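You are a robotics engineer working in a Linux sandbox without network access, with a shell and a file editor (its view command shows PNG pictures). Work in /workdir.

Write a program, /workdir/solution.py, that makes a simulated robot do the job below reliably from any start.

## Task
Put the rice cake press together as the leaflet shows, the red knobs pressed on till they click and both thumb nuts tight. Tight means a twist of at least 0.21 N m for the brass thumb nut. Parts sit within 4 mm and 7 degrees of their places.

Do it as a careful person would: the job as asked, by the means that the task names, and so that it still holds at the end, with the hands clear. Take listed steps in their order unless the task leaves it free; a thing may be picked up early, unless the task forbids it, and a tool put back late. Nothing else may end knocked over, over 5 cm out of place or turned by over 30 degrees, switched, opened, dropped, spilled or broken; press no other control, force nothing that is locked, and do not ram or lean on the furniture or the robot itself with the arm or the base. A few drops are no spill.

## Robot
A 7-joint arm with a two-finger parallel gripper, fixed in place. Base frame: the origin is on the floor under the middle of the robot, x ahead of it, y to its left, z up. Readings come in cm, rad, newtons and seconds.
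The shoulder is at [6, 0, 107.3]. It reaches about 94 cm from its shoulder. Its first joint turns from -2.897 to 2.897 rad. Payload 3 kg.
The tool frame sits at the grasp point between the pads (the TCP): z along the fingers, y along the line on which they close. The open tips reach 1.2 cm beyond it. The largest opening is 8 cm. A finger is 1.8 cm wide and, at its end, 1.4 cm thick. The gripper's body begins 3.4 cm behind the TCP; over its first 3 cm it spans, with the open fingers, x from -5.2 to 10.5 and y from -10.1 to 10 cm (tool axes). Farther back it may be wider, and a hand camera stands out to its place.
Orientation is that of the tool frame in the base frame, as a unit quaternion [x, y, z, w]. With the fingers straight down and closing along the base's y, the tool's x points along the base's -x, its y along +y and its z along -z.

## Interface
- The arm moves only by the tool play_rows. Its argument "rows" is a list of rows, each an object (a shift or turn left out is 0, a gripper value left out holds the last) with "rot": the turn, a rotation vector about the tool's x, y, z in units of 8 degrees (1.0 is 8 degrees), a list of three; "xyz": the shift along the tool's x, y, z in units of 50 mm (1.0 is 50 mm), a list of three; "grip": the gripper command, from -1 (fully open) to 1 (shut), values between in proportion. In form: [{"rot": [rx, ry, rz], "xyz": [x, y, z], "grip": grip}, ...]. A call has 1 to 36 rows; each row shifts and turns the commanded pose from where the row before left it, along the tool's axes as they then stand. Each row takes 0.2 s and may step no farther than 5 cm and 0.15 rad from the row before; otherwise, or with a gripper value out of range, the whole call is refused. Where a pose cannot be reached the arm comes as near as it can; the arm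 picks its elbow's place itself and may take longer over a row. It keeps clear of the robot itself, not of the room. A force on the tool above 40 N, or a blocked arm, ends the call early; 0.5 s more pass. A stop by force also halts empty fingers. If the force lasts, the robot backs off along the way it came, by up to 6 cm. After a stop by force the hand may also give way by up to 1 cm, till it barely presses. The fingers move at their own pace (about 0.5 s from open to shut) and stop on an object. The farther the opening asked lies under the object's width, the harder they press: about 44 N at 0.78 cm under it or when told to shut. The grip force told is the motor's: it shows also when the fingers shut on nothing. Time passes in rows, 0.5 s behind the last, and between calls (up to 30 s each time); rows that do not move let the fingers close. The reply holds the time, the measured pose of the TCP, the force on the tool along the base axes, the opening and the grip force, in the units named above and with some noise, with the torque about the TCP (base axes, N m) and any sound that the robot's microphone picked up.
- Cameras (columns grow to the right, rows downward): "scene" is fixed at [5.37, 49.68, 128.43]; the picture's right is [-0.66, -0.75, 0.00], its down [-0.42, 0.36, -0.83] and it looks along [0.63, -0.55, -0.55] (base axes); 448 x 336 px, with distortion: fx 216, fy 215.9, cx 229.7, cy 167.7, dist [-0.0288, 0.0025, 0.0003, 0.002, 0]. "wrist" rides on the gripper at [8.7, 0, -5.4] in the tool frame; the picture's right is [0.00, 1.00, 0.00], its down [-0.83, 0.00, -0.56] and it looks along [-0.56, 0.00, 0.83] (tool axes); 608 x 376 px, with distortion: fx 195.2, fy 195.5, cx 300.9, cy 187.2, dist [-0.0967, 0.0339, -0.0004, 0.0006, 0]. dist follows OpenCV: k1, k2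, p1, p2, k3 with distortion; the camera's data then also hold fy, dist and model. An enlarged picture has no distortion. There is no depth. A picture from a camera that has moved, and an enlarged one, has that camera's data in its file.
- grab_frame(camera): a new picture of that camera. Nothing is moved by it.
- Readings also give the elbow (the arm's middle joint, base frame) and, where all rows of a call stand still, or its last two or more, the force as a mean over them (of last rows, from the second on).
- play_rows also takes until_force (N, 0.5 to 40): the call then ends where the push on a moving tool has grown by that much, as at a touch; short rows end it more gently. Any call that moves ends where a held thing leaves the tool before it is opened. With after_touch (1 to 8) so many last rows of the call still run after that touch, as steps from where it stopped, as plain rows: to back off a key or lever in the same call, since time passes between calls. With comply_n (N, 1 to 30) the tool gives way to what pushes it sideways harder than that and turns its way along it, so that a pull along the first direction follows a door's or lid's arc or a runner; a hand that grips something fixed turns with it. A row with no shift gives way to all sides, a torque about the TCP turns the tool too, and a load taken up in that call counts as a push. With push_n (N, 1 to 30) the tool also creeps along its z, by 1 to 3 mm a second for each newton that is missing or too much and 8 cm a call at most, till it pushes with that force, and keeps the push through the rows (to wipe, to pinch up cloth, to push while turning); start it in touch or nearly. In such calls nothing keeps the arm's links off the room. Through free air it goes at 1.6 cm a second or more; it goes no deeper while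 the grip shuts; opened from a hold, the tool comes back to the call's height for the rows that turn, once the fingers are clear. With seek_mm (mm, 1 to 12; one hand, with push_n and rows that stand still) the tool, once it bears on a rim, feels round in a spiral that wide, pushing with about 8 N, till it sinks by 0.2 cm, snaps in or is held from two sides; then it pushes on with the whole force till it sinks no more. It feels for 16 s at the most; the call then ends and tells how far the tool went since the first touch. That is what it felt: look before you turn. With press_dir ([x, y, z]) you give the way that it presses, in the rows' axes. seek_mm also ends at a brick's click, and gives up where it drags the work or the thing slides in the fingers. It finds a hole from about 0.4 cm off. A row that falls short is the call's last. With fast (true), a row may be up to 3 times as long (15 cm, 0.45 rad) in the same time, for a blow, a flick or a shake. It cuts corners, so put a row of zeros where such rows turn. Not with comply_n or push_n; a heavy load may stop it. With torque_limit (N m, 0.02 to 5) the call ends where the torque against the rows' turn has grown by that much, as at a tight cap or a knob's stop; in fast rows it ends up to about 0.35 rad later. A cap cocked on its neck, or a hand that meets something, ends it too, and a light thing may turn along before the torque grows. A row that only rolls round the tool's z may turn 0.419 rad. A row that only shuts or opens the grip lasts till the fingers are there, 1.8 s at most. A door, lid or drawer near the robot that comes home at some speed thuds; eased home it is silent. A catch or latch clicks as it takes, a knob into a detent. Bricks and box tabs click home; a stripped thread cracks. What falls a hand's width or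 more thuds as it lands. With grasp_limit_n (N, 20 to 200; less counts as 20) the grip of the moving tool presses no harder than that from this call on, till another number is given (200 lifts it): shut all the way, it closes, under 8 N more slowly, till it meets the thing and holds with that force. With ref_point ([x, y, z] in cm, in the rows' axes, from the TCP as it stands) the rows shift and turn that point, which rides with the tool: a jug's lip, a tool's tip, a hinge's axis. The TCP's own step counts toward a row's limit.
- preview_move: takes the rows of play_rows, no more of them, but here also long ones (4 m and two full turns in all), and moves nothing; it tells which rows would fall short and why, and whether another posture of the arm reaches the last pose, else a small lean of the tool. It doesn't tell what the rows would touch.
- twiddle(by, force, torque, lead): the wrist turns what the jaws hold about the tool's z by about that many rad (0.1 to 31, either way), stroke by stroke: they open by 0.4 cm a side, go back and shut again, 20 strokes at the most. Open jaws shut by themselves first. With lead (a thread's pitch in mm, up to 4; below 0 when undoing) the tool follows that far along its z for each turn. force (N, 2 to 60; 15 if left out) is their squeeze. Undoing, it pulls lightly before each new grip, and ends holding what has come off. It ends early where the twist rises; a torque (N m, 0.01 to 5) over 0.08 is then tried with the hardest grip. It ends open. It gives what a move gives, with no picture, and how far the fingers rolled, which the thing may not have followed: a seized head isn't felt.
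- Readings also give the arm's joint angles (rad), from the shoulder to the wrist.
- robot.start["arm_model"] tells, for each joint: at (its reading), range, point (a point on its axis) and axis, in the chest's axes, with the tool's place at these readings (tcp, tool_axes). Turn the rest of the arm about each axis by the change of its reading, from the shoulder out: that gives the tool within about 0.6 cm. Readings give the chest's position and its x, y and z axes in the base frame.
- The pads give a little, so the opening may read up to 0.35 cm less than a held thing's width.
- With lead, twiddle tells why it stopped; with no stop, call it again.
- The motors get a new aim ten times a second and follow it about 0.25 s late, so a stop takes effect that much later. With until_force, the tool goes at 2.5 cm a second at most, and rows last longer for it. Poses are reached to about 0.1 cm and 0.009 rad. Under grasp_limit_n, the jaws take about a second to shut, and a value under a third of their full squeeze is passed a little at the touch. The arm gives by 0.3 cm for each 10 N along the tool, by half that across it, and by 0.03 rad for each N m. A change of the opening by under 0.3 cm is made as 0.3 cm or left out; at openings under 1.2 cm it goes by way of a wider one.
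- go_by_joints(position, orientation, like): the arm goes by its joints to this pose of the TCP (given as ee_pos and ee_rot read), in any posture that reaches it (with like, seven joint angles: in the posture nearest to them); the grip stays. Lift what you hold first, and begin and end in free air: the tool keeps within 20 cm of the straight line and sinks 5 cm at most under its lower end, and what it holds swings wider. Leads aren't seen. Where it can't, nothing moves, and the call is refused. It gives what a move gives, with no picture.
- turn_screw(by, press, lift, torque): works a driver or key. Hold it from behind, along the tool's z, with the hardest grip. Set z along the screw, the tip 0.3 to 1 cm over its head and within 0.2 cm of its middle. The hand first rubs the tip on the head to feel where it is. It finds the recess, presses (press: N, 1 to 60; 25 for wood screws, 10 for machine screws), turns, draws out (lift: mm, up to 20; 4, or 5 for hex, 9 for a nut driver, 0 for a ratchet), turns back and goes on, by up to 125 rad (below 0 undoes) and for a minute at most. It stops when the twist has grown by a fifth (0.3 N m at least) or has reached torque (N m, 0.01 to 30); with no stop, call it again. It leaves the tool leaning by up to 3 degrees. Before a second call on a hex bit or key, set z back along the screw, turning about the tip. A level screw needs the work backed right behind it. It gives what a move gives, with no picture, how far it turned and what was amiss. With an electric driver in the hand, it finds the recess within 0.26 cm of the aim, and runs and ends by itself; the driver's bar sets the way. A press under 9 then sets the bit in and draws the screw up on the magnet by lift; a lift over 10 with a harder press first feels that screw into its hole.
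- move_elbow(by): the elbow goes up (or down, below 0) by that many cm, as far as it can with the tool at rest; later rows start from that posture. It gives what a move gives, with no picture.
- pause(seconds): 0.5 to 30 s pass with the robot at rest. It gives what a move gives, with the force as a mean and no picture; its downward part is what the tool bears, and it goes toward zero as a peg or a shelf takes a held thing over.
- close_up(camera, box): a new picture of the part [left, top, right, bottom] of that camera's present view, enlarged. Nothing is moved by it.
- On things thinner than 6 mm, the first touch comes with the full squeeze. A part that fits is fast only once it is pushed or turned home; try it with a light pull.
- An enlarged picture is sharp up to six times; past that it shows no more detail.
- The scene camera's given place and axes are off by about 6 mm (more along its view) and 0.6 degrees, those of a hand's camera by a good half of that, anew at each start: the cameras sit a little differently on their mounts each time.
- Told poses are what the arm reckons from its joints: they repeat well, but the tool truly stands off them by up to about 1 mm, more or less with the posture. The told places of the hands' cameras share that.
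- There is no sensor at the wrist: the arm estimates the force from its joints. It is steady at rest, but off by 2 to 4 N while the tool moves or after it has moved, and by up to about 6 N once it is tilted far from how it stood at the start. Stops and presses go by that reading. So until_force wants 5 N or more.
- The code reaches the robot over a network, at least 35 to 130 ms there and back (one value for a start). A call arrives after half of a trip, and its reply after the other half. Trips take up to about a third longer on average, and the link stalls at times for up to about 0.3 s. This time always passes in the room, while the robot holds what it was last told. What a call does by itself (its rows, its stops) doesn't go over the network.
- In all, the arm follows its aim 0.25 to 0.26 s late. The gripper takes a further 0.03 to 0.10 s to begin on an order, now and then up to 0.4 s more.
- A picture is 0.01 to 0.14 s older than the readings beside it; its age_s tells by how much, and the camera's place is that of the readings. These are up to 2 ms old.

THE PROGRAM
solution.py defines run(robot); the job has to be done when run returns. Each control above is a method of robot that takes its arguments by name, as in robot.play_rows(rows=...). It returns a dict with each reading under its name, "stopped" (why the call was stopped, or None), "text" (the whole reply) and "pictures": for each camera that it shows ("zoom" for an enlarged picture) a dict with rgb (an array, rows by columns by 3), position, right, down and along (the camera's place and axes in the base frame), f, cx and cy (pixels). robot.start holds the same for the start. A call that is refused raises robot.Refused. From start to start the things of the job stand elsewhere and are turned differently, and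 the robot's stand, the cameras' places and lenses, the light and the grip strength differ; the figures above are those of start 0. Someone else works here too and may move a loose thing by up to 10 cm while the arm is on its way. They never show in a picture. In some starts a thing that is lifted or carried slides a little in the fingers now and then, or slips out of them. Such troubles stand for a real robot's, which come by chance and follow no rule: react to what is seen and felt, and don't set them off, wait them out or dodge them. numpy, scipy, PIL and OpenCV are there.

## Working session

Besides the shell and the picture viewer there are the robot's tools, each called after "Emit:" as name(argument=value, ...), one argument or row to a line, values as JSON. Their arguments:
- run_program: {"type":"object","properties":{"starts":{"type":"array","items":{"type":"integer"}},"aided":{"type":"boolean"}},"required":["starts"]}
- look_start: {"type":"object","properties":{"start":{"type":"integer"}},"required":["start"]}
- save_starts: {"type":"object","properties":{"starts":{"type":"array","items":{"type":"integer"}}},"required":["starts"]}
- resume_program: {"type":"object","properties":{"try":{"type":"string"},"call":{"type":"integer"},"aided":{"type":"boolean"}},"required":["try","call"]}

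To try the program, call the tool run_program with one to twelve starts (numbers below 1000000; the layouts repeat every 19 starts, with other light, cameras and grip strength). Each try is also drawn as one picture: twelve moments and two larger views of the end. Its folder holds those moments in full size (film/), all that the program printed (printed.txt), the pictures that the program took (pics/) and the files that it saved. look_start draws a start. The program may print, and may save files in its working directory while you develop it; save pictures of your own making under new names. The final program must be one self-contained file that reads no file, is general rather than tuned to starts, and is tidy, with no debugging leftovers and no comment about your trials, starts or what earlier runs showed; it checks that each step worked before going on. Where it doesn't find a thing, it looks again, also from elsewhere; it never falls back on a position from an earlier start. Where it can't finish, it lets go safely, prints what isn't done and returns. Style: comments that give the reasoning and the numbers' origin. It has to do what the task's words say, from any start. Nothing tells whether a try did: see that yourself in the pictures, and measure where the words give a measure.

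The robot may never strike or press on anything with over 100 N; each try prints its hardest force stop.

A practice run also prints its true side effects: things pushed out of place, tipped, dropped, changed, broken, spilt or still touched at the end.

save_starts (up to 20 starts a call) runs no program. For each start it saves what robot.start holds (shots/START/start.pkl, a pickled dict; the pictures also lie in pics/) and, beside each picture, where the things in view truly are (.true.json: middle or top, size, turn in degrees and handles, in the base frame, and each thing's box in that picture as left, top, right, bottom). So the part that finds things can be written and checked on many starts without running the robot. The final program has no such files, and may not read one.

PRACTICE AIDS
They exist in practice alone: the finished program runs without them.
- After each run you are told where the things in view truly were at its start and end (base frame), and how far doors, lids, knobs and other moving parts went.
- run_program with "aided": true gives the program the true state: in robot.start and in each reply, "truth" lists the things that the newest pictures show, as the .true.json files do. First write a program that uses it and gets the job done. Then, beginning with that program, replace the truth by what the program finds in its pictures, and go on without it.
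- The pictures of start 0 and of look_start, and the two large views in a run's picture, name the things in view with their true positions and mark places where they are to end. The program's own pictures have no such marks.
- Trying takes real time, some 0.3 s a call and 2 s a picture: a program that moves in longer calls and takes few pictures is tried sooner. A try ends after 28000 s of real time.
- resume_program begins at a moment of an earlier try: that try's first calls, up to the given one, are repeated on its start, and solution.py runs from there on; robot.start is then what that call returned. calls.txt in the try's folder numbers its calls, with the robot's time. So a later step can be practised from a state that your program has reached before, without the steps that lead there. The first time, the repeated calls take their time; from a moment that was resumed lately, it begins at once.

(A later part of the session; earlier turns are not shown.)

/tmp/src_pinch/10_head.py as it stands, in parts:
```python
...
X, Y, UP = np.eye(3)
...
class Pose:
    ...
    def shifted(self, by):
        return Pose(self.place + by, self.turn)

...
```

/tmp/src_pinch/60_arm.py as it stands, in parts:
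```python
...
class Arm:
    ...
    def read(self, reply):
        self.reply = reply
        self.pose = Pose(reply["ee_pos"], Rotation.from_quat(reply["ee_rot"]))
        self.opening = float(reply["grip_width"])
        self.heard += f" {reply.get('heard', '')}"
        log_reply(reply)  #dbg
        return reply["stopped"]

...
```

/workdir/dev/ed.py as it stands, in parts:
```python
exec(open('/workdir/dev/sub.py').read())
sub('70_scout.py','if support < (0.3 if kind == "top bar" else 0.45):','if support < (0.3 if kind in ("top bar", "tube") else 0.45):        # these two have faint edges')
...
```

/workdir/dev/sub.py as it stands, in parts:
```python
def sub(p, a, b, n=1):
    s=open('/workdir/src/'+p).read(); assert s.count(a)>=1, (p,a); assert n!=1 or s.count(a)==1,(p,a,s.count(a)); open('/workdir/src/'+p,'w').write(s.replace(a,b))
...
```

```bash
cd /workdir; cat src/80_job.py
```

```text
# ---------------------------------------------------------------- handling parts

class Hands:
    """Takes parts up and sets them down."""

    def __init__(self, arm, eye, scout):
        self.arm, self.eye, self.scout, self.room = arm, eye, scout, arm.room
        self.sight = None                   # where in the tool frame the camera last saw the load
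        self.idle_drags = 0                 # drags in a row that moved nothing; after each, another way is tried

    def take(self, thing, choose):
        """Looks at a loose part and picks it up by the grasp that `choose` gives for what is seen."""
        arm, kind = self.arm, thing.kind
        planned, before = choose(), thing.pose.place
        self.scout.locate(thing, planned)
        grasp = choose()
        if grasp is None:
            # Where there was only just room, a millimetre of the closer look decides it the other way.
            if flat_distance(thing.pose.place, before) > 0.3:
                raise Trouble(f"the hand has no room at the {kind}")
            grasp = planned.shifted(thing.pose.place - before)
        log("grasp", kind, round(twist(grasp)), round(grasp.tilt), round(span(grasp), 1))  #dbg
        self.room.shunned.append(grasp)     # until it has worked
        self.close_on(thing, grasp)
        self.room.shunned.pop()
        arm.rise(4.0 if kind == "tube" else 1.5)                # off its peg, or off the table

    def close_on(self, thing, grasp):
        """Comes down on a part and grips it."""
        arm, kind = self.arm, thing.kind
        # A part looks the same when turned about its axis, so its frame is made to match the hand's.
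        if kind in REVERSIBLE and grasp.axis(2) @ thing.pose.axis(2) > 0.01:
            thing.pose = turned_over(kind, thing.pose)
        thing.pose = spun(thing.pose, grasp.axis(1))
        tips = grasp.place[2] - tips_under(grasp.tilt)
        width, opening = width_of(kind, None if thing.fallen else tips - thing.pose.place[2]), gape(kind)
        if kind in SLABS:                   # each finger halves the gap to the next bar
            gap = self.room.without([thing]).gaps([grasp], finger_boxes(width), arm=False)[0]
            opening = width + np.clip(gap, 0.25, 0.8)
        up = UP - grasp.axis(1)[2] * grasp.axis(1)
        near = thing.points()[np.linalg.norm(thing.points() - grasp.place, axis=1) < 6.0]
        over = grasp.shifted((max(near[:, 2].max(), TABLE + height_of("base")) - tips + 0.5) / up[2] * up)
        self.last_look(thing, over, opening)
        arm.settle(over, within=0.08)
        if arm.lower(grasp.place[2], 0.3, 8.0, up) > 0.25:
            raise Trouble(f"the fingers met something on the way to the {kind}")
        arm.settle(grasp, within=0.06)
        arm.grip(0.0)
        log("gripped", kind, arm.opening, arm.reply["finger_force"])  #dbg
        if not -0.4 < arm.opening - width < 0.3:
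            raise Trouble(f"the fingers did not close on the {kind}")
        # The pads have centred the part and turned it parallel to themselves.
        hold = arm.pose.inv() * thing.pose
        arm.load, arm.width = thing, width
        arm.hold = Pose(hold.place * [1, 0, 1], Rotation.from_rotvec(hold.turn.as_rotvec() * Y))
        thing.fallen = thing.fallen and kind in ROUND
        if not thing.fallen:
            self.sight = self.see_load(arm.hold)

    def last_look(self, thing, over, opening):
        """Brings the fingertips just `over` a part, and makes sure that it is still there."""
        kind, pose = thing.kind, thing.pose
        lengthwise = kind in SLABS and not thing.fallen and not thing.fitted
        # From 3.5 cm higher, a bar's far end shows past the palm.
        self.arm.travel(over.shifted(3.5 * lengthwise * UP), rest=2, opening=opening)
        view = self.eye.between()
        # A bar's height is left open, since it may lie on something thin.
        ways = (1,) if thing.fallen else (1, 2) if kind in SLABS else (1, 0)
        shifts = shifts_in(pose.axis(1), pose.axis(ways[-1]) * (len(ways) > 1), 0.5, 0.05)
        seen, support = fit([view], "fallen " + kind if thing.fallen else kind, pose, ways, shifts)
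        log("last look", (pose.inv() * seen).place, round(support, 2))  #dbg
        if support < 0.3 or flat_distance(seen.place, pose.place) > 0.3:
            raise Trouble(f"the {kind} has moved")
        if lengthwise:
            if not far_hole_shown(view, kind, seen):
                raise Trouble(f"the {kind} has shifted along itself")
            self.arm.move(over, 1.0, rest=1)

    def see_load(self, hold):
        """The pose in the tool frame at which the camera sees the part in the fingers."""
        view = self.eye.between()
        expected = view.tool * hold
        pose, support = fit_upright(view, self.arm.load.kind, expected, -1.3, 0.6)
        change = expected.inv() * pose  #dbg
        log("hold", self.arm.load.kind, change.place, change.turn.as_rotvec(degrees=True)[1].round(1), round(support, 2), self.arm.opening, "SLID" * int(abs(change.place[2]) > 0.2))  #dbg
        return view.tool.inv() * pose if support > 0.3 else hold

    def check_hold(self):
        """Sees how the part has slid or pivoted in the fingers since the last look, and allows for it."""
        sight = self.see_load(self.sight)
        change = self.sight.inv() * sight
        self.arm.hold, self.sight = self.arm.hold * Pose(change.place * [1, 0, 1], change.turn), sight

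    def free_spots(self, later):
        """Places for the part in the hand: the barest first, then the nearer and more open the sooner."""
        thing, bench = self.arm.load, self.scout.bench
        room, kind = self.room.without([thing]), thing.kind
        others, litter = cKDTree(np.vstack([room.points(), later.points()])[:, :2]), cKDTree(room.litter[:, :2])
        footprint = np.unique(SHELLS[kind] * [1, 1, 0], axis=0)
        spots, yaws = [], (0, 45, 90, 135) if kind in SLABS else (0,)
        for x, y, yaw in itertools.product(range(-51, 52, 3), np.arange(-21, 28, 1.5), yaws):
            spot = bench * standing([x, y, 0.0], yaw)
            covered = spot.apply(footprint)
            free = min(others.query(covered[:, :2])[0].min(), room.leaflet_gap(covered).min() - 3.0)
            if free > (0.5 if kind in SLABS else 3.3) and 40 < flat_distance(spot.place, SHOULDER) < 78 and \
                    min(depth_in(room.table, point) for point in covered) > (1.5 if kind in SLABS else 4.5):
                littered = litter.query_ball_point(covered[:, :2], 2.0, return_length=True).sum()
                spots.append(((littered, flat_distance(spot.place, self.arm.pose.place) - 6 * min(free, 10.0)), spot))
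        return [spot for _, spot in sorted(spots, key=lambda spot: spot[0])]

    def spot_for(self, hold, lean, later):
        """A free spot and the tool's pose there; if possible one where the part can be taken up again,
        even in the room `later`."""
        arm, kind = self.arm, self.arm.load.kind
        room, makeshift = self.room.without([arm.load]), None

        def allowed(tool):
            # The hand can tilt far over a lying part only if that points away from the robot.
            astray = wrap(bearing((tool * arm.hold).axis(2)) - azimuth(tool.place))
            return at_ease(tool) and (lean < 60 or abs(astray) < 25)

        for spot in self.free_spots(later):
            tool, mark = best_pose(room, kind, spot, hold, twist(arm.pose), allowed)
            if mark > 0:
                makeshift = makeshift or (spot, tool)
                lying = standing(spot.place, bearing((tool * arm.hold).axis(2))) * laid(kind, lying_lean(kind))
                if all(best_pose(r, kind, spot, hold_for(kind, 0))[1] > (kind not in SLABS) for r in (room, later)) \
                        and (lean < 60 or fallen_grasp(room, Thing(kind, lying), 60.0) is not None):
                    return spot, tool
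        if makeshift is None:
            raise Trouble("there is no free spot on the table")
        return makeshift

    def set_aside(self, later):
        """Stands the part in the hand on a free spot."""
        arm, thing, kind = self.arm, self.arm.load, self.arm.load.kind
        if not thing.fallen:
            self.check_hold()
        hold, lean = set_down(kind, arm.hold) if thing.fallen else (arm.hold, 0.0)
        spot, tool = self.spot_for(hold, lean, later)
        if thing.fallen:                    # the hand is carried upright, and tilted only over the spot
            arm.travel(self.scout.clear_of_all(Pose(tool.place, hand_down(tool.yaw))))
        arm.travel(tool.shifted((2.6 if kind in SLABS else 1.0) * UP), rest=1)
        arm.lower(tool.place[2] - (0.6 if thing.fallen else 0.1))
        log("aside", kind, spot.place, round(spot.yaw), round(arm.pose.place[2] - tool.place[2], 2), "tilt", round(tool.tilt), round(arm.pose.tilt), "lean", lean, "q", np.array(arm.reply["joint angles"]))  #dbg
        if arm.pose.place[2] > tool.place[2] + 0.85:
            self.room.avoid(Thing(kind, spot))
            raise Trouble(f"the {kind} met something over its spot")
        self.let_go()
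        thing.pose = standing(spot.place, tool.yaw)
        arm.rise(max(height_of(kind) - TIPS[kind] + 0.8, 2.0), 0.6)
        if thing.fallen and not self.scout.inspect(thing):
            raise Trouble(f"the {kind} has rolled away")
        if thing.fallen and lean < 60:      # it should have stood, so the spot may be uneven
            self.room.avoid(Thing(kind, spot))

    def drag(self, thing):
        """Draws a part that cannot be gripped toward the open, with shut fingertips on its top."""
        arm, before = self.arm, middle_of(thing.kind, thing.pose)
        drag = drag_for(self.room, thing, 3 * self.idle_drags)
        if drag is None:
            raise Trouble(f"the hand cannot get at the {thing.kind}")
        tool, shift = drag
        arm.travel(tool.shifted(1.0 * UP), rest=1, opening=0.0)
        met = arm.lower(tool.place[2] - 0.8, 0.1, 6.0) > 0.15       # inside a ring they may meet nothing
        pressing = {"push_n": 5.0, "press_dir": arm.pose.turn.inv().apply(-UP).tolist()}
        arm.follow(line(arm.pose, arm.pose.shifted(shift), 0.3), **(pressing if met else {"until_force": 10.0}))
        log("DRAG", thing.kind, met, shift, arm.pose.place - tool.place, round(tool.tilt))  #dbg
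        arm.rise(3.0)
        thing.pose = thing.pose.shifted(shift * 0.7)
        if not self.scout.inspect(thing):
            raise Trouble(f"the {thing.kind} has rolled away")
        self.idle_drags = (self.idle_drags + 1) * (flat_distance(before, middle_of(thing.kind, thing.pose)) < 1.0)

    def topple(self, thing, tool, shift):
        """Tips over a bar that stands on its edge, with shut fingertips against its upper rim."""
        arm = self.arm
        arm.travel(tool.shifted(2.0 * UP), rest=1, opening=0.0)
        arm.settle(tool.shifted(2.0 * UP), within=0.1)
        if arm.lower(tool.place[2], 0.3) < 0.25:
            arm.follow(line(arm.pose, tool.shifted(shift), 0.2), until_force=10.0)
        log("TOPPLE", thing.kind, shift, arm.pose.place - tool.place, round(tool.tilt))  #dbg
        arm.rise(3.0)
        thing.pose = thing.pose.shifted(at_height(shift, 0.0))
        if not self.scout.inspect(thing):
            raise Trouble(f"the {thing.kind} is not where it should have fallen")

    def let_go(self):
        thing, self.arm.load = self.arm.load, None
        thing.pose = self.arm.pose * self.arm.hold
        self.arm.grip(gape(thing.kind))


# ---------------------------------------------------------------- the job

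# what a round part goes onto, and the height of that thing's foot over the table
TARGETS = {"ring": ("cup", 1.3), "tamper": ("ring", 1.3), "tube": ("post", 0.0), "knob": ("pin", 1.3),
           "nut": ("post", 0.0)}
SEATED = {"tamper": "stem", "nut": "wheel"}     # parts that look different on their seats
# how far over its seat a nut meets its thread, a knob its catch, and a tube's rounded mouth may seem to be
PLAY = {"nut": 0.75, "knob": 0.15, "tube": 0.1}
LEAD = 1.25                                 # mm, the pitch of the posts' M8 thread
TIGHT = 0.28                                # N m: the 0.21 asked for and the 0.07 that a reading may be off


class Job:
    def __init__(self, robot):
        self.robot = robot
        self.room = Room()
        self.arm = Arm(robot, self.room)
        self.eye = Eye(robot, self.arm)
        self.scout = Scout(robot, self.arm, self.eye, self.room)
        self.hands = Hands(self.arm, self.eye, self.scout)
        self.todo = [(kind, x) for kind, (places, _, _) in STEPS.items() for x in places]
        self.begun = None                   # the part that is on its guide at the next seat, but not yet home
        # A picture that shows nothing of what is sought may also leave an array empty.
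        self.mishaps = (Trouble, robot.Refused, ValueError, IndexError, cv2.error)

    def seat(self, kind, x):
        return self.scout.base.pose * Pose([x, 0.0, STEPS[kind][2]])

    def room_for(self, kind):
        """The room with the press built up to this kind of part, and without the loose parts."""
        room = self.room.without([thing for thing in self.room.things if thing.kind in STEPS])
        for other in list(STEPS)[:list(STEPS).index(kind) + 1]:
            room.things += [Thing(other, self.seat(other, x)) for x in STEPS[other][0]]
        return room

    # ------------------------------------------------------------ getting hold of the next part

    def move_aside(self, thing, blocked=None):
        """Takes a part to a free spot, away from the lane in which the arm comes to a `blocked` one."""
        self.hands.take(thing, lambda: any_grasp(self.room, thing, twist(self.arm.pose)))
        later = self.room_for(thing.kind)
        if blocked is not None:
            lane = standing(at_height(blocked.pose.place, TABLE), azimuth(blocked.pose.place))
            later.clutter = np.vstack([later.clutter, lane.apply(np.mgrid[-36:10:3, -8:9:4, :1].reshape(3, -1).T)])
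        self.hands.set_aside(later)

    def fetch_early(self):
        """Moves the parts that the growing press would shut in, such as between itself and the leaflet."""
        for thing in [thing for kind in ROUND for thing in self.room.loose(kind)]:
            if thing not in self.room.things or flat_distance(thing.pose.place, self.scout.base.pose.place) > 32:
                continue
            later = self.room_for(thing.kind)
            for bold in (False, True):
                if any_grasp(later, thing, bold=bold) is not None:
                    break
                if any_grasp(self.room, thing, bold=bold) is not None:
                    log("EARLY", thing.kind, thing.pose.place)  #dbg
                    self.move_aside(thing)
                    break

    def in_the_way(self, thing):
        """A loose part that has to go before the hand can grip this one, or at least drag it; or None."""
        room = self.room
        near = sorted((other for kind in ROUND for other in room.loose(kind) if other is not thing),
< truncated lines 260-349 >
...   def tool_at(self, seat, level):
        """The tool's pose that has its load over a seat, with its foot `level` over the table."""
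        return Pose(at_height(seat.place, TABLE + level), seat.turn) * self.arm.hold.inv()

    def slide(self, z):
        """Lowers the part along what it is on until the TCP is at `z`; returns what is left of the way.

        Rubbing can stop the arm too, so it goes on for as long as it gains ground.
        """
        arm = self.arm
        while arm.pose.place[2] - z > 0.12:
            before = arm.pose.place[2]
            arm.lower(z, 0.4 if before - z > 0.7 else 0.1, 10.0)
            if before - arm.pose.place[2] < 0.1:
                break
        return arm.pose.place[2] - z

    def level(self):
        """Turns the bar in the hand level about its higher end."""
        arm, bar = self.arm, self.arm.pose * self.arm.hold
        ends = bar.apply(POSTS)[:, 2]
        log("level", round(np.ptp(ends), 2), arm.reply["force"])  #dbg
        if np.ptp(ends) > 0.3:
            arm.move(standing(at_height(bar.place, ends.max()), bar.yaw) * arm.hold.inv(), 0.15, rest=1)

    def slide_bar(self, seat):
        """Takes a bar down its posts. If one end lags, the bar pivots between the pads and wedges at
        about 4 degrees; it comes free when it is turned back."""
        home = seat.place[2] - TABLE
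        for _ in range(6):
            self.slide(self.tool_at(seat, home + 0.4).place[2])
            left = self.slide(self.tool_at(seat, home - 0.05).place[2])
            log("home", self.arm.load.kind, round(left, 2), self.arm.reply["force"])  #dbg
            if left < 0.3:
                return
            for _ in range(2):
                self.hands.check_hold()
                self.level()

    def thread(self, seat, level):
        """Gets the part in the hand onto what it meets `level` over the table; returns whether it is on."""
        arm, kind = self.arm, self.arm.load.kind
        ends = POSTS if kind in SLABS else np.zeros((1, 3))

        def depth():
            return TABLE + level - (arm.pose * arm.hold).apply(ends)[:, 2].max()

        if depth() > 0.25:
            return True
        over = self.tool_at(seat, level + (0.35 if kind in SLABS else 0.2))
        if self.slide(over.place[2]) < 0.3:
            arm.settle(over, arm.hold.apply(ends), 0.06 if kind in SLABS else 0.03 if kind == "ring" else 0.045)
        arm.lower(self.tool_at(seat, level - (0.6 if kind in SLABS else 0.45)).place[2], 0.07)
        if kind in SLABS:
            # An end that catches is not felt, since the bar pivots between the pads; but it is seen.
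            self.hands.check_hold()
            for radius in (0.12, 0.2, 0.3):
                log("thread", kind, level, "depth", round(depth(), 2))  #dbg
                if depth() < 0.25:
                    log("STIR", radius)  #dbg
                    arm.stir(radius, 0.4)
                    self.hands.check_hold()
                else:  #dbg
                    break  #dbg
            if depth() > 0.25:
                self.level()
        elif depth() < 0.25:
            log("thread", kind, level, "depth", round(depth(), 2))  #dbg
            arm.push(8.0, 3, seek_mm=3.0)
            log("SOUGHT", kind, (seat.inv() * arm.pose * arm.hold).place, (seat.inv() * arm.pose * arm.hold).turn.as_rotvec(degrees=True), round(depth(), 2))  #dbg
        return depth() > 0.25

    def lower_home(self, seat):
        """Takes the part in the hand down its guide and lets go; a nut goes only as far as its thread."""
        arm, thing = self.arm, self.arm.load
        _, meets, home = STEPS[thing.kind]
        guided = all(self.thread(seat, level) for level in meets)
        if guided and thing.kind in SLABS:
            self.slide_bar(seat)
        elif guided:
            # It goes down as far as the hand has room, and slides what is left.
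            stops = [self.tool_at(seat, home + z) for z in np.arange(0.0, 4.0, 0.2)]
            stop = stops[int(np.argmax(self.room.without([thing]).gaps(stops, HAND) > 0.35))]
            self.slide(stop.place[2] + PLAY.get(thing.kind, 0.0) + 0.4)
            left = self.slide(stop.place[2] - 0.05)
            log("home", thing.kind, round(stop.place[2] - stops[0].place[2], 2), round(left, 2), arm.reply["force"])  #dbg
            if thing.kind == "knob":
                self.press()
            elif left > PLAY.get(thing.kind, 0.0) + 0.3:
                arm.push(8.0, 3, seek_mm=2.0)
                log("SOUGHT low", thing.kind, round(arm.pose.place[2] - stop.place[2], 2))  #dbg
        self.hands.let_go()

    def press(self):
        """Presses on the knob, harder step by step, until it clicks."""
        arm = self.arm
        for force in (10.0, 15.0, 20.0, 25.0, 30.0):
            if "snap" not in arm.heard:
                arm.push(force, 8)
                log("press", force, arm.pose.place[2], arm.reply["force"])  #dbg
        arm.push(2.0, 5)
        if "snap" not in arm.heard:         # the push ends at 30 N; the arm stops by itself at 40
            arm.lower(arm.pose.place[2] - 1.3, 0.05, 34.0)
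            arm.push(2.0, 5)

    def find_on_guide(self, thing, seat):
        """Looks for a part on its seat and above it, up to where it was let go; returns its pose or None."""
        arm, kind = self.arm, thing.kind
        highest = max(thing.pose.place[2] - seat.place[2], 0.0) + 0.6
        top = thing.pose.place[2] + height_of(kind)
        if flat_distance(arm.pose.place, seat.place) > 1.5 or arm.pose.place[2] > top + 3.0:
            over = seat.shifted((highest + height_of(kind) - TIPS[kind]) * UP)
            arm.travel(self.seat_grasp(thing, over), rest=2, opening=gape(kind))
        view = self.eye.between()
        seat = standing(seat.place, wrap(seat.yaw, arm.pose.yaw - 90, 180) if kind in SLABS else arm.pose.yaw)
        fits = [fit_upright(view, SEATED.get(kind, kind), seat.shifted(z * UP), -0.4, 0.9)
                for z in np.arange(0.0, highest, 1.2)]
        # A tube's wall fits at any height; so the lowest of the fits that are about as good is taken.
        pose, support = max(fits, key=lambda found: found[1] - 0.04 * found[0].place[2])
        if kind == "plate":                 # its sides look the same with a post through one of its cups
            cup = pose * Pose(CUP_X[1] * X)
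            support = min(support, fit([view], "cup", cup, (0, 1), shifts_in(X, Y, 0.2, 0.05))[1])
        log("after", kind, (seat.inv() * pose).place, round(support, 2), (seat.inv() * pose).turn.as_rotvec(degrees=True)[1].round(1))  #dbg
        return pose if support > 0.3 else None

    def seat_grasp(self, thing, pose):
        """A grasp on a part that is at this pose on its guide."""
        room = self.room.without([thing])
        for tilt in tilts_for(thing.kind):
            tool, mark = best_pose(room, thing.kind, pose, hold_for(thing.kind, tilt), twist(self.arm.pose))
            if mark > 0:
                return tool
        raise Trouble(f"the hand has no room at the seat of the {thing.kind}")

    def bring_home(self, thing, seat):
        """Works a part down its guide, with a new grip each time, until it is seen on its seat."""
        arm, kind = self.arm, thing.kind
        for _ in range(4):
            if arm.load is not None:
                self.lower_home(seat)
            pose = self.find_on_guide(thing, seat)
            if pose is None:
                self.begun = None
                self.scout.lose(thing)
                raise Trouble(f"the {kind} is not seen on its seat")
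            # The job allows 4 mm; the camera tells a height to 1.5 mm.
            if pose.place[2] - seat.place[2] < 0.25 + PLAY.get(kind, 0.0) and (kind != "knob" or "snap" in arm.heard):
                thing.pose, self.begun = seat, None
                return
            log("REGRIP", kind)  #dbg
            thing.pose = pose
            if kind == "tube" and pose.place[2] < lowest(kind, seat).place[2]:
                pose = lowest(kind, seat, again=True)
            self.hands.close_on(thing, self.seat_grasp(thing, standing(pose.place, pose.yaw)))
            arm.rise(0.3, 0.1)
        raise Trouble(f"the {kind} sticks on its way down")

    def is_tight(self, tool):
        """Whether the nut between the jaws withstands the twist that is asked for.

        The pads pass on most just after they lie flat on two of its twelve sides, so they are turned by up
        to a twelfth of a turn. The reading is noisy and drifts with the joints' angles; so the same turn is
        made with open jaws first, and two readings in a row are averaged.
        """
        arm, steps = self.arm, np.arange(9)

        def readings(opening):
            arm.move(tool, rest=1)
            arm.settle(tool, within=0.05)
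            arm.grip(opening)
            for _ in steps:
                arm.move(arm.pose.nudged(np.append(np.zeros(5), 0.06)), rest=2)
                yield arm.reply["moment"][2]

        idle = np.polyval(np.polyfit(steps, list(readings(gape("nut"))), 1), steps)
        twists = [0.0]
        for reading, zero in zip(readings(0.0), idle):
            twists.append(reading - zero)
            if np.mean(twists[-2:]) > TIGHT:
                break
        arm.grip(gape("nut"))
        log("twist", round(twist(tool)), round(np.mean(twists[-2:]), 2), np.array(twists))  #dbg
        return np.mean(twists[-2:]) > TIGHT

    def screw(self, nut):
        """Turns down the nut, which is on its thread, until it is seen on the bar and felt to be tight."""
        arm = self.arm
        for _ in range(8):
            yaw = azimuth(nut.pose.place) + max(twist(arm.pose), TWIST[0] + 30.0)      # with room to turn on
            tool = standing(nut.pose.place, yaw) * hold_for("nut", 0).inv()
            if flat_distance(arm.pose.place, tool.place) > 0.5 or arm.pose.place[2] > tool.place[2] + 1.5:
                tool = best_pose(self.room.without([nut]), "nut", nut.pose, hold_for("nut", 0))[0]
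                arm.travel(tool.shifted(3.0 * UP), rest=2, opening=gape("nut"))
            pose = self.find_on_guide(nut, nut.pose)
            if pose is None:
                raise Trouble("the nut is not seen on its post")
            height = pose.place[2] - nut.pose.place[2]
            tool = tool.shifted(max(height, 0.0) * UP)
            arm.settle(tool, within=0.05)
            if height < 0.15 and arm.stalled and self.is_tight(tool):
                return
            arm.twiddle(by=31.0, force=15.0, torque=0.3, lead=LEAD)
        raise Trouble("the nut does not get tight")

    # ------------------------------------------------------------ the whole of it

    def begin(self, thing):
        """Takes up a part as begun if it is upright over the seat that is due, and low enough to be guided."""
        kind, x = self.todo[0]
        if (thing.kind == kind and flat_distance(thing.pose.place, self.seat(kind, x).place) < 0.8
                and thing.pose.axis(2)[2] > 0.95 and thing.pose.place[2] < TABLE + STEPS[kind][1][0] - 0.1):
            self.begun, thing.fitted, thing.fallen = thing, True, False
        return thing is self.begun

    def free_hand(self):
        """Gets the hand out and empty."""
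        arm, thing = self.arm, self.arm.load
        if thing is None:
            arm.grip(min(arm.opening + 1.0, 8.0))
        else:
            thing.pose = arm.pose * arm.hold
            if self.begin(thing):           # pulling it back up could jam it
                self.hands.let_go()
            elif not arm.holding():
                self.scout.lose(thing)
                arm.load = None
        arm.back_out()
        if arm.load is not None:
            self.hands.set_aside(self.room_for(thing.kind))

    def insist(self, action):
        """Does something; after each trouble anew, with an empty hand and a new look over the table."""
        for attempt in range(15):
            try:
                if attempt:
                    self.free_hand()
                    if self.scout.explored:
                        self.scout.survey()
                return action()
            except self.mishaps as trouble:
                print(f"Looking again, since {trouble}.")
                log("TROUBLE", trouble, self.arm.pose.place, self.arm.opening, "" if isinstance(trouble, Trouble) else traceback.format_exc())  #dbg
                last = trouble
        raise Trouble(last)

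    def fit_part(self, kind, x):
        """Gets a part of this kind onto the seat at `x` along the base."""
        seat = self.seat(kind, x)
        if self.begun is None and not any(map(self.begin, self.room.loose(kind))):
            self.tidy(kind)
            self.fetch_early()
            self.fetch(kind, x)
            seat, self.arm.heard = self.aim(kind, x), ""
            if not self.thread(seat, STEPS[kind][1][0]):
                raise Trouble(f"the {kind} did not go on")
            self.begun, self.arm.load.fitted = self.arm.load, True
        thing = self.begun
        self.bring_home(thing, seat)
        return thing

    def step(self, kind, x):
        thing = self.insist(lambda: self.fit_part(kind, x))
        if kind == "nut":
            # Tightening the second nut may settle the bar under the first, so that one is then tried again.
            earlier = [other for other in self.room.without([thing]).things if other.kind == kind and other.fitted]
            for nut in [thing, *earlier]:
                self.insist(lambda: self.screw(nut))
        self.arm.back_out(max(height_of(kind) - TIPS[kind] + 0.8, 2.0))

    def build(self):
        if not self.scout.explored:  #dbg
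            self.insist(self.scout.explore)  #dbg
        self.insist(self.scout.explore)  #fin
        while self.todo:
            self.step(*self.todo[0])
            del self.todo[0]

    def withdraw(self):
        """Leaves the hand empty and clear of everything; after a finished job, in front of the press."""
        arm = self.arm
        try:
            if self.todo:
                self.free_hand()
            else:
                front = self.scout.base.pose * standing([0.0, -16.0, 0.0], 90.0)
                arm.travel(self.scout.clear_of_all(self.eye.above(front.place, hand_down(front.yaw), 24.0)))
        except self.mishaps:
            if arm.load is not None:        # no free spot could be reached, so it is set on what is under it
                arm.follow(line(arm.pose, Pose(at_height(arm.pose.place, TABLE), arm.pose.turn), 0.4), until_force=7.0)
                self.hands.let_go()
        arm.back_out(8.0)


def run(robot):
    job = Job(robot)
    try:
        job.build()
        print("The press is put together: the knobs have clicked and both nuts are tight.")
    except job.mishaps as trouble:
        print(f"Giving up, since {trouble}. Not done: {', '.join(kind for kind, _ in job.todo)}.")
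    job.withdraw()
```

```bash
cd /workdir; sed -n 255,352p src/80_job.py; echo ------; sed -n 150,223p src/40_fit.py
```

```text
    def in_the_way(self, thing):
        """A loose part that has to go before the hand can grip this one, or at least drag it; or None."""
        room = self.room
        near = sorted((other for kind in ROUND for other in room.loose(kind) if other is not thing),
                      key=lambda other: flat_distance(other.pose.place, thing.pose.place))[:6]
        for way_in in (any_grasp, drag_for):
            if way_in(room.without(near), thing) is not None and way_in(room, thing) is None:
                groups = (group for count in (1, 2, 3) for group in itertools.combinations(near, count)
                          if way_in(room.without(group), thing) is not None)
                for other in itertools.chain.from_iterable(groups):
                    if any_grasp(room, other) is not None:
                        return other
        return None

    def clear(self, things):
        """Gets one of these parts to a better spot, or else what is in its way; failing that, drags one."""
        for thing in things:
            push = topple_for(self.room, thing)
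            if push is not None:
                return self.hands.topple(thing, *push)
        log("CLEAR", things[0].kind, things[0].pose.place)  #dbg
        for thing in things:
            if (thing.kind in ROUND or thing.fallen) and any_grasp(self.room, thing) is not None:
                return self.move_aside(thing)
        for thing in things:
            other = self.in_the_way(thing)
            if other is not None:
                log("CLEAR for it", other.kind, other.pose.place)  #dbg
                return self.move_aside(other, thing)
        self.hands.drag(things[self.hands.idle_drags % len(things)])

    def tidy(self, due):
        """Stands up the fallen parts, but for a bar that is `due`. One that is hemmed in can wait for its turn,
        unless it is near the press."""
        press = cKDTree(np.vstack([thing.points() for thing in self.room.things if thing.fitted])[:, :2])
        for _ in range(8):
            fallen = [thing for kind in STEPS if kind in ROUND or kind != due for thing in self.room.loose(kind)
                      if thing.fallen and (press.query(thing.points()[:, :2])[0].min() < 10.0
                                           or any_grasp(self.room, thing) is not None)]
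            if not fallen:
                return
            self.clear(fallen)

    def crowding(self, kind, seat):
        """The loose part that leaves the hand no room at a seat, or None."""
        def mark(gone):
            return max(best_pose(self.room.without(gone), kind, lowest(kind, seat, again=True), hold_for(kind, tilt))[1]
                       for tilt in tilts_for(kind))

        near = [thing for other in ROUND for thing in self.room.loose(other)
                if flat_distance(thing.pose.place, seat.place) < 18]
        if kind in SLABS or not near or not mark([]) <= 0 < mark(near):
            return None
        return max(near, key=lambda thing: mark([thing]) - flat_distance(thing.pose.place, seat.place) / 100)

    def fetch(self, kind, x):
        """Picks up a part of this kind so that it can go to its seat, if need be by way of a better spot."""
        room, seat = self.room, self.seat(kind, x)
        for _ in range(6):
            crowding = self.crowding(kind, seat)
            things = [crowding] if crowding else room.loose(kind)
            things.sort(key=lambda thing: flat_distance(thing.pose.place, SHOULDER))
            if not things:
                raise Trouble(f"no {kind} is to be seen")
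            for thing in things:
                if thing.kind == kind and grasp_for_seat(room, thing, seat) is not None:
                    return self.hands.take(thing, lambda: grasp_for_seat(room, thing, seat, twist(self.arm.pose)))
            self.clear(things)
        raise Trouble(f"the hand cannot get at any {kind}")

    # ------------------------------------------------------------ fitting it

    def aim(self, kind, x):
        """Measures the seat of the part in the hand and goes over it; returns the part's pose there."""
        arm, scout = self.arm, self.scout
        seat = self.seat(kind, x)
        tool, _ = best_pose(self.room.without([arm.load]), kind, lowest(kind, seat), arm.hold, twist(arm.pose))
        if tool is None:
            raise Trouble(f"the seat of the {kind} is out of reach")
        if kind in SLABS:
            scout.measure_posts(tool.turn)
            seat = self.seat(kind, x)
            seat = standing(seat.place, wrap(seat.yaw, tool.yaw - 90, 180))
        else:
            feature, foot = TARGETS[kind]
            found = scout.measure(feature, scout.base.pose * Pose([x, 0.0, foot]), tool.turn)
            seat = standing(at_height(found.place, seat.place[2]), tool.yaw)
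        log("aim", kind, round(twist(tool)), round(tool.tilt))  #dbg
        self.hands.check_hold()
        arm.travel(self.tool_at(seat, STEPS[kind][1][0] + 1.5), rest=2)
        self.hands.check_hold()
        return seat

    def tool_at(self, seat, level):
        """The tool's pose that has its load over a seat, with its foot `level` over the table."""
        return Pose(at_height(seat.place, TABLE + level), seat.turn) * self.arm.hold.inv()

------
def fit(views, kind, pose, free, shifts=None, step=0.05, reaches=(0.1, 0.06, 0.04)):
    """Fits a part's edges to pictures; returns its pose and how well they bear it out.

    `free` numbers the shifts and turns (in the part's axes) that may change. `shifts`, spaced by
    `step`, are tried first, since the edges are followed only as far as the first of `reaches`.
    """
    traces = [trace for trace in (Trace(view, kind, pose) for view in views) if len(trace.points) > 10]
    if not traces:
        return pose, 0.0
    if shifts is not None:
        score = sum(trace.score(pose, shifts, step) for trace in traces)
        # Along a plain edge any shift scores alike; the smallest is taken.
        pose = pose.shifted(shifts[(score * (1 - 0.1 * np.linalg.norm(shifts, axis=1))).argmax()])
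    basis = np.eye(6)[list(free)]
    for reach in reaches:
        traces = [trace.snap(reach) for trace in (Trace(view, kind, pose) for view in views) if len(trace.points) > 10]
        if sum(trace.found.sum() for trace in traces) < 12:
            return pose, 0.0

        def misses(x):
            # The last terms hold still whatever the edges leave open.
            moved = pose.nudged(x @ basis)
            return np.concatenate([trace.misses(moved) for trace in traces] + [0.05 * x])

        pose = pose.nudged(least_squares(misses, np.zeros(len(basis)), loss="cauchy", f_scale=reach / 4,
                                         x_scale="jac", max_nfev=8).x @ basis)
    return pose, float(np.mean([trace.support(pose, 0.6 * reaches[-1]) for trace in traces]))


def fit_upright(view, kind, pose, low, high):
    """Fits a part that may have slid along its upright by `low` to `high`; a bar may also lean along its length."""
    shifts = np.outer(np.arange(low, high, 0.05), pose.axis(2))
    if kind not in SLABS:
        return fit([view], kind, pose, (1, 2), shifts)
    leans = np.array([0.0, -3.0, 3.0, -7.0, 7.0])
    fits = [fit([view], kind, pose * leaning(lean), (1, 2, 4), shifts) for lean in leans]
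    return fits[int(np.argmax([support for _, support in fits] - 0.03 * np.abs(leans) ** 0.5))]


def far_hole_shown(view, kind, pose):
    """Whether a bar's far hole is within 8 mm of its place; the long edges fit wherever it lies along itself."""
    top, radius = height_of(kind), SLABS[kind][3][0][1]
    x = -np.copysign(POST_X[1], pose.inv().apply(view.place)[0])
    shifts = shifts_in(4 * pose.axis(0), pose.axis(1), 0.2, 0.025)[:, None]
    inside, outside = (view.colours(pose.apply(rim(r, top, x=x)[:, 0]) + shifts) @ BRIGHT
                       for r in (0.6 * radius, radius + 0.55))
    log("far hole", kind, (np.percentile(inside, 80, axis=1) / (np.percentile(outside, 20, axis=1) + 0.01)).min().round(2), view.holds(pose.apply(rim(radius + 0.55, top, x=x)[:, 0])).mean())  #dbg
    # A hole has up to 0.6 of the brightness round it, any other place 0.8 and more.
    return bool((np.percentile(inside, 80, axis=1) < 0.7 * np.percentile(outside, 20, axis=1)).any())


def calibrate(views, mount, plate):
    """Finds how the camera sits on the hand from pictures of the resting plate taken all round it.

    Returns the mount, the plate's pose and the support of the worst picture.
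    """
    basis = np.eye(6)[[0, 1, 5]]

    def placed(x):
        for view in views:
            view.camera = view.tool * mount.nudged(x[:6])
        return plate.nudged(x[6:] @ basis)

    for reach in (1.4, 0.7, 0.3, 0.15, 0.08):
        placed(np.zeros(9))
        traces = [Trace(view, "plate", plate).snap(reach) for view in views]

        def misses(x):
            moved = placed(x)
            return np.concatenate([trace.misses(moved) for trace in traces] + [0.01 * x])

        x = least_squares(misses, np.zeros(9), loss="cauchy", f_scale=reach / 4, x_scale="jac", max_nfev=15).x
        plate, mount = placed(x), mount.nudged(x[:6])
    return mount, plate, min(trace.support(plate) for trace in traces)
```

```bash
cd /workdir; cat dev/build.py; grep -n "e10" -r dev/*.py | head; cat src/10_head.py
```

```text
import glob, sys, re
args = dict(a.split('=') for a in sys.argv[1:] if '=' in a)
src = ''.join(open(f).read() for f in sorted(glob.glob('/workdir/src/*.py')))
if 'final' in sys.argv:
    src = ''.join(l for l in src.splitlines(True) if not l.rstrip().endswith('#dbg')).replace('  #fin', '')
else:
    src = ''.join(l for l in src.splitlines(True) if not l.rstrip().endswith('#fin'))
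    src += open('/workdir/dev/tail.py').read() + '\nRESUME = %r\nUNTIL = %r\nKINDS = %r\n' % (args.get('resume') and '/workdir/runs/%s/state/%s.pkl' % tuple(args['resume'].split(':')), args.get('until'), args.get('kinds'))
    if 'exp' in args: src += open('/workdir/dev/%s.py' % args['exp']).read()
open('/workdir/solution.py', 'w').write(src); compile(src, 'solution.py', 'exec')
"""Puts the rice cake press together as its leaflet shows.

Lengths are in cm, angles in degrees unless said otherwise, places in the base frame. The parts'
sizes were measured in enlarged pictures; where the parts lie is always found by looking.
"""
import copy
import functools
import itertools

import cv2
import numpy as np
from scipy import ndimage
from scipy.optimize import least_squares
from scipy.spatial import cKDTree
from scipy.spatial.transform import Rotation

X, Y, UP = np.eye(3)
TABLE = 73.0                                # height of the work table's top
SHOULDER = np.array([6.0, 0.0, 107.3])

# A part's own frame has its origin in the middle of its underside, z up and x along a bar.
POST_X = (-15.2, 15.2)
POSTS = np.outer(POST_X, X)
CUP_X = (-10.2, -3.4, 3.4, 10.2)
# flat parts: length, width, thickness, holes as (place along the bar, radius)
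SLABS = {
    "base": (35.0, 8.5, 1.3, []),
    "plate": (33.6, 6.0, 1.0, [(x, 0.465) for x in POST_X] + [(x, 2.447) for x in CUP_X]),
    "press bar": (33.6, 3.2, 1.2, [(x, 0.88) for x in POST_X] + [(x, 0.49) for x in CUP_X]),
    "top bar": (33.6, 2.4, 1.2, [(x, 0.475) for x in POST_X]),
    "holder": (10.0, 4.0, 1.2, []),
}
# round parts: their steps from the foot up, as (radius, height of the step's top)
TURNED = {
    "ring": [(2.39, 2.4)],
    "tamper": [(2.12, 1.6), (0.9, 5.0), (0.4, 7.4)],
    "tube": [(0.8, 10.5)],
    "knob": [(1.09, 1.9)],
    "nut": [(0.8, 0.6), (1.43, 1.6)],
    "post": [(0.4, 16.2)],                  # measured from the base's underside
    "peg": [(0.4, 4.0)],                    # a tube stands on each of the holder's two, 6 cm apart
}
# the same in section: (radius, height) of the corners, anticlockwise round the material
SECTIONS = {
    "ring": [(2.19, 0.0), (2.39, 0.0), (2.39, 2.4), (2.19, 2.4)],
    "tamper": [(0.0, 0.0), (1.92, 0.0), (2.12, 0.2), (2.12, 1.6), (0.9, 1.6), (0.9, 5.0), (0.4, 5.0), (0.4, 7.15),
               (0.2, 7.4), (0.0, 7.4)],
    "tube": [(0.46, 0.0), (0.8, 0.0), (0.8, 10.5), (0.46, 10.5)],
    "knob": [(0.4, 0.0), (1.09, 0.0), (1.09, 1.55), (0.99, 1.8), (0.74, 1.9), (0.0, 1.9), (0.0, 1.2), (0.4, 1.2)],
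    "nut": [(0.4, 0.0), (0.8, 0.0), (0.8, 0.6), (1.43, 0.6), (1.43, 1.6), (0.4, 1.6)],
}
REVERSIBLE = ("ring", "tube", *SLABS)       # these are the same either way up
# where each part is taken: the height of the fingertips over its foot
TIPS = {"plate": 0.25, "press bar": 0.25, "top bar": 0.25, "knob": 0.3, "nut": 0.45,
        "ring": 1.2,                        # the tips stay over the plate, which is 1 cm thick
        "tamper": 3.35,                     # by the shaft, with the pin's tip clear of the palm
        "tube": 8.0}                        # near its top, since the post will stand out of it
# The leaflet's steps: the part, its places along the base, and the heights of its foot over the
# table at which it meets what it goes onto and at which it is home. At 14 cm a post's thread ends
# in the shoulder of its shank.
STEPS = {
    "plate": ((0.0,), (16.2, 14.0), 1.3),
    "ring": (CUP_X, (2.3,), 1.3),
    "tamper": (CUP_X, (3.7,), 1.3),
    "tube": (POST_X, (16.2, 14.0), 2.3),
    "press bar": ((0.0,), (16.2, 12.8, 8.7), 6.3),
    "knob": (CUP_X, (8.7,), 7.5),
    "top bar": ((0.0,), (16.2, 14.0), 12.8),
    "nut": (POST_X, (16.2,), 14.0),
}


def heading(yaw):
    return np.array([np.cos(np.radians(yaw)), np.sin(np.radians(yaw)), 0.0])


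def bearing(vector):
    return float(np.degrees(np.arctan2(vector[1], vector[0])))


def azimuth(p):
    return bearing(p - SHOULDER)


def about_z(yaw):
    return Rotation.from_rotvec(np.multiply.outer(np.radians(yaw), UP))


def wrap(angle, low=-180.0, period=360.0):
    return (angle - low) % period + low


def at_height(p, z):
    return np.array([p[0], p[1], z], float)


def flat_distance(a, b):
    return float(np.hypot(a[0] - b[0], a[1] - b[1]))


def height_of(kind):
    return SLABS[kind][2] if kind in SLABS else TURNED[kind][-1][1]


def width_of(kind, tips=None):
    """How wide a part is for fingers that reach down to `tips` over its foot."""
    if kind in SLABS:
        return SLABS[kind][1]
    return 2 * max(radius for radius, top in TURNED[kind] if top > (TIPS[kind] if tips is None else tips))


def hand_down(yaw, tilt=0.0):
    """Fingers down. The camera looks toward `yaw`; `tilt` swings the fingertips that way."""
    return about_z(yaw) * Rotation.from_rotvec(np.multiply.outer(np.radians(180.0 - tilt), [0.0, 1.0, 0.0]))


class Pose:
    """A place and a turn."""

    def __init__(self, place=(0.0, 0.0, 0.0), turn=Rotation.identity()):
        self.place = np.array(place, float)
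        self.turn = turn

    def __mul__(self, other):
        return Pose(self.apply(other.place), self.turn * other.turn)

    def apply(self, points):
        return np.asarray(points) @ self.turn.as_matrix().T + self.place

    def inv(self):
        return Pose(-self.turn.inv().apply(self.place), self.turn.inv())

    def shifted(self, by):
        return Pose(self.place + by, self.turn)

    def nudged(self, twist):
        """Shifted and turned in its own axes by six numbers (cm and rad)."""
        return self * Pose(twist[:3], Rotation.from_rotvec(twist[3:]))

    def axis(self, index):
        return self.turn.as_matrix()[:, index]

    @property
    def yaw(self):
        """Read off the y axis, which stays level when the hand tilts."""
        return wrap(bearing(self.axis(1)) - 90.0)

    @property
    def tilt(self):
        return float(np.degrees(np.arcsin(self.axis(2) @ heading(self.yaw))))


def standing(place, yaw=0.0):
    return Pose(place, about_z(yaw))


def leaning(angle):
    return Pose(turn=Rotation.from_rotvec(angle * Y, degrees=True))


def middle_of(kind, pose):
    return pose.apply(height_of(kind) / 2 * UP)


def turned_over(kind, pose):
    return pose * leaning(180.0).shifted(height_of(kind) * UP)


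def spun(pose, y):
    """The pose, turned about its own z until its y lies as nearly as it can along `y`."""
    return pose * standing(np.zeros(3), bearing(pose.turn.inv().apply(y)) - 90.0)
```

```bash
cd /workdir; cat dev/e10.py; python3 - <<'E'
exec(open('/workdir/dev/sub.py').read())
sub('80_job.py',"# From 3.5 cm higher, a bar's far end shows past the palm.","# From 5 cm higher, a bar's far end shows past the palm.")
sub('80_job.py',"over.shifted(3.5 * lengthwise * UP)","over.shifted(5.0 * lengthwise * UP)")
sub('40_fit.py',"# A hole has up to 0.6 of the brightness round it, any other place 0.8 and more.","# A hole has up to 0.7 of the brightness round it, any other place 0.85 and more.")
sub('40_fit.py',"< 0.7 * np.percentile(outside","< 0.78 * np.percentile(outside")
E
cp -r src src_bak12; python3 dev/build.py exp=e10
```

```text
# test only: last look at each bar, with the believed place right and shifted along the bar
def build(job):
    job.insist(job.scout.explore); rng = np.random.default_rng(int(time.time()) % 10007); hands, room = job.hands, job.room
    for kind in ("plate", "press bar", "top bar"):
        thing = room.loose(kind)[0]; job.scout.locate(thing, None); true = thing.pose
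        for d in (0.0, 6.8 if kind == "plate" else 5.0, -6.8 if kind == "plate" else -5.0, float(rng.uniform(2, 9) * rng.choice([-1, 1]))):
            thing.pose = true.shifted(d * true.axis(0))
            grasp = best_pose(room.without([thing]), kind, thing.pose, hold_for(kind, 0))[0]
            thing.pose = spun(thing.pose, grasp.axis(1))
            try: hands.last_look(thing, grasp.shifted(1.55 * UP), gape(kind)); log("RESULT", kind, round(d, 1), "accepted")
            except Trouble as e: log("RESULT", kind, round(d, 1), e)
        thing.pose = true
    job.arm.rise(10); raise Until()
_Job.build = build
```

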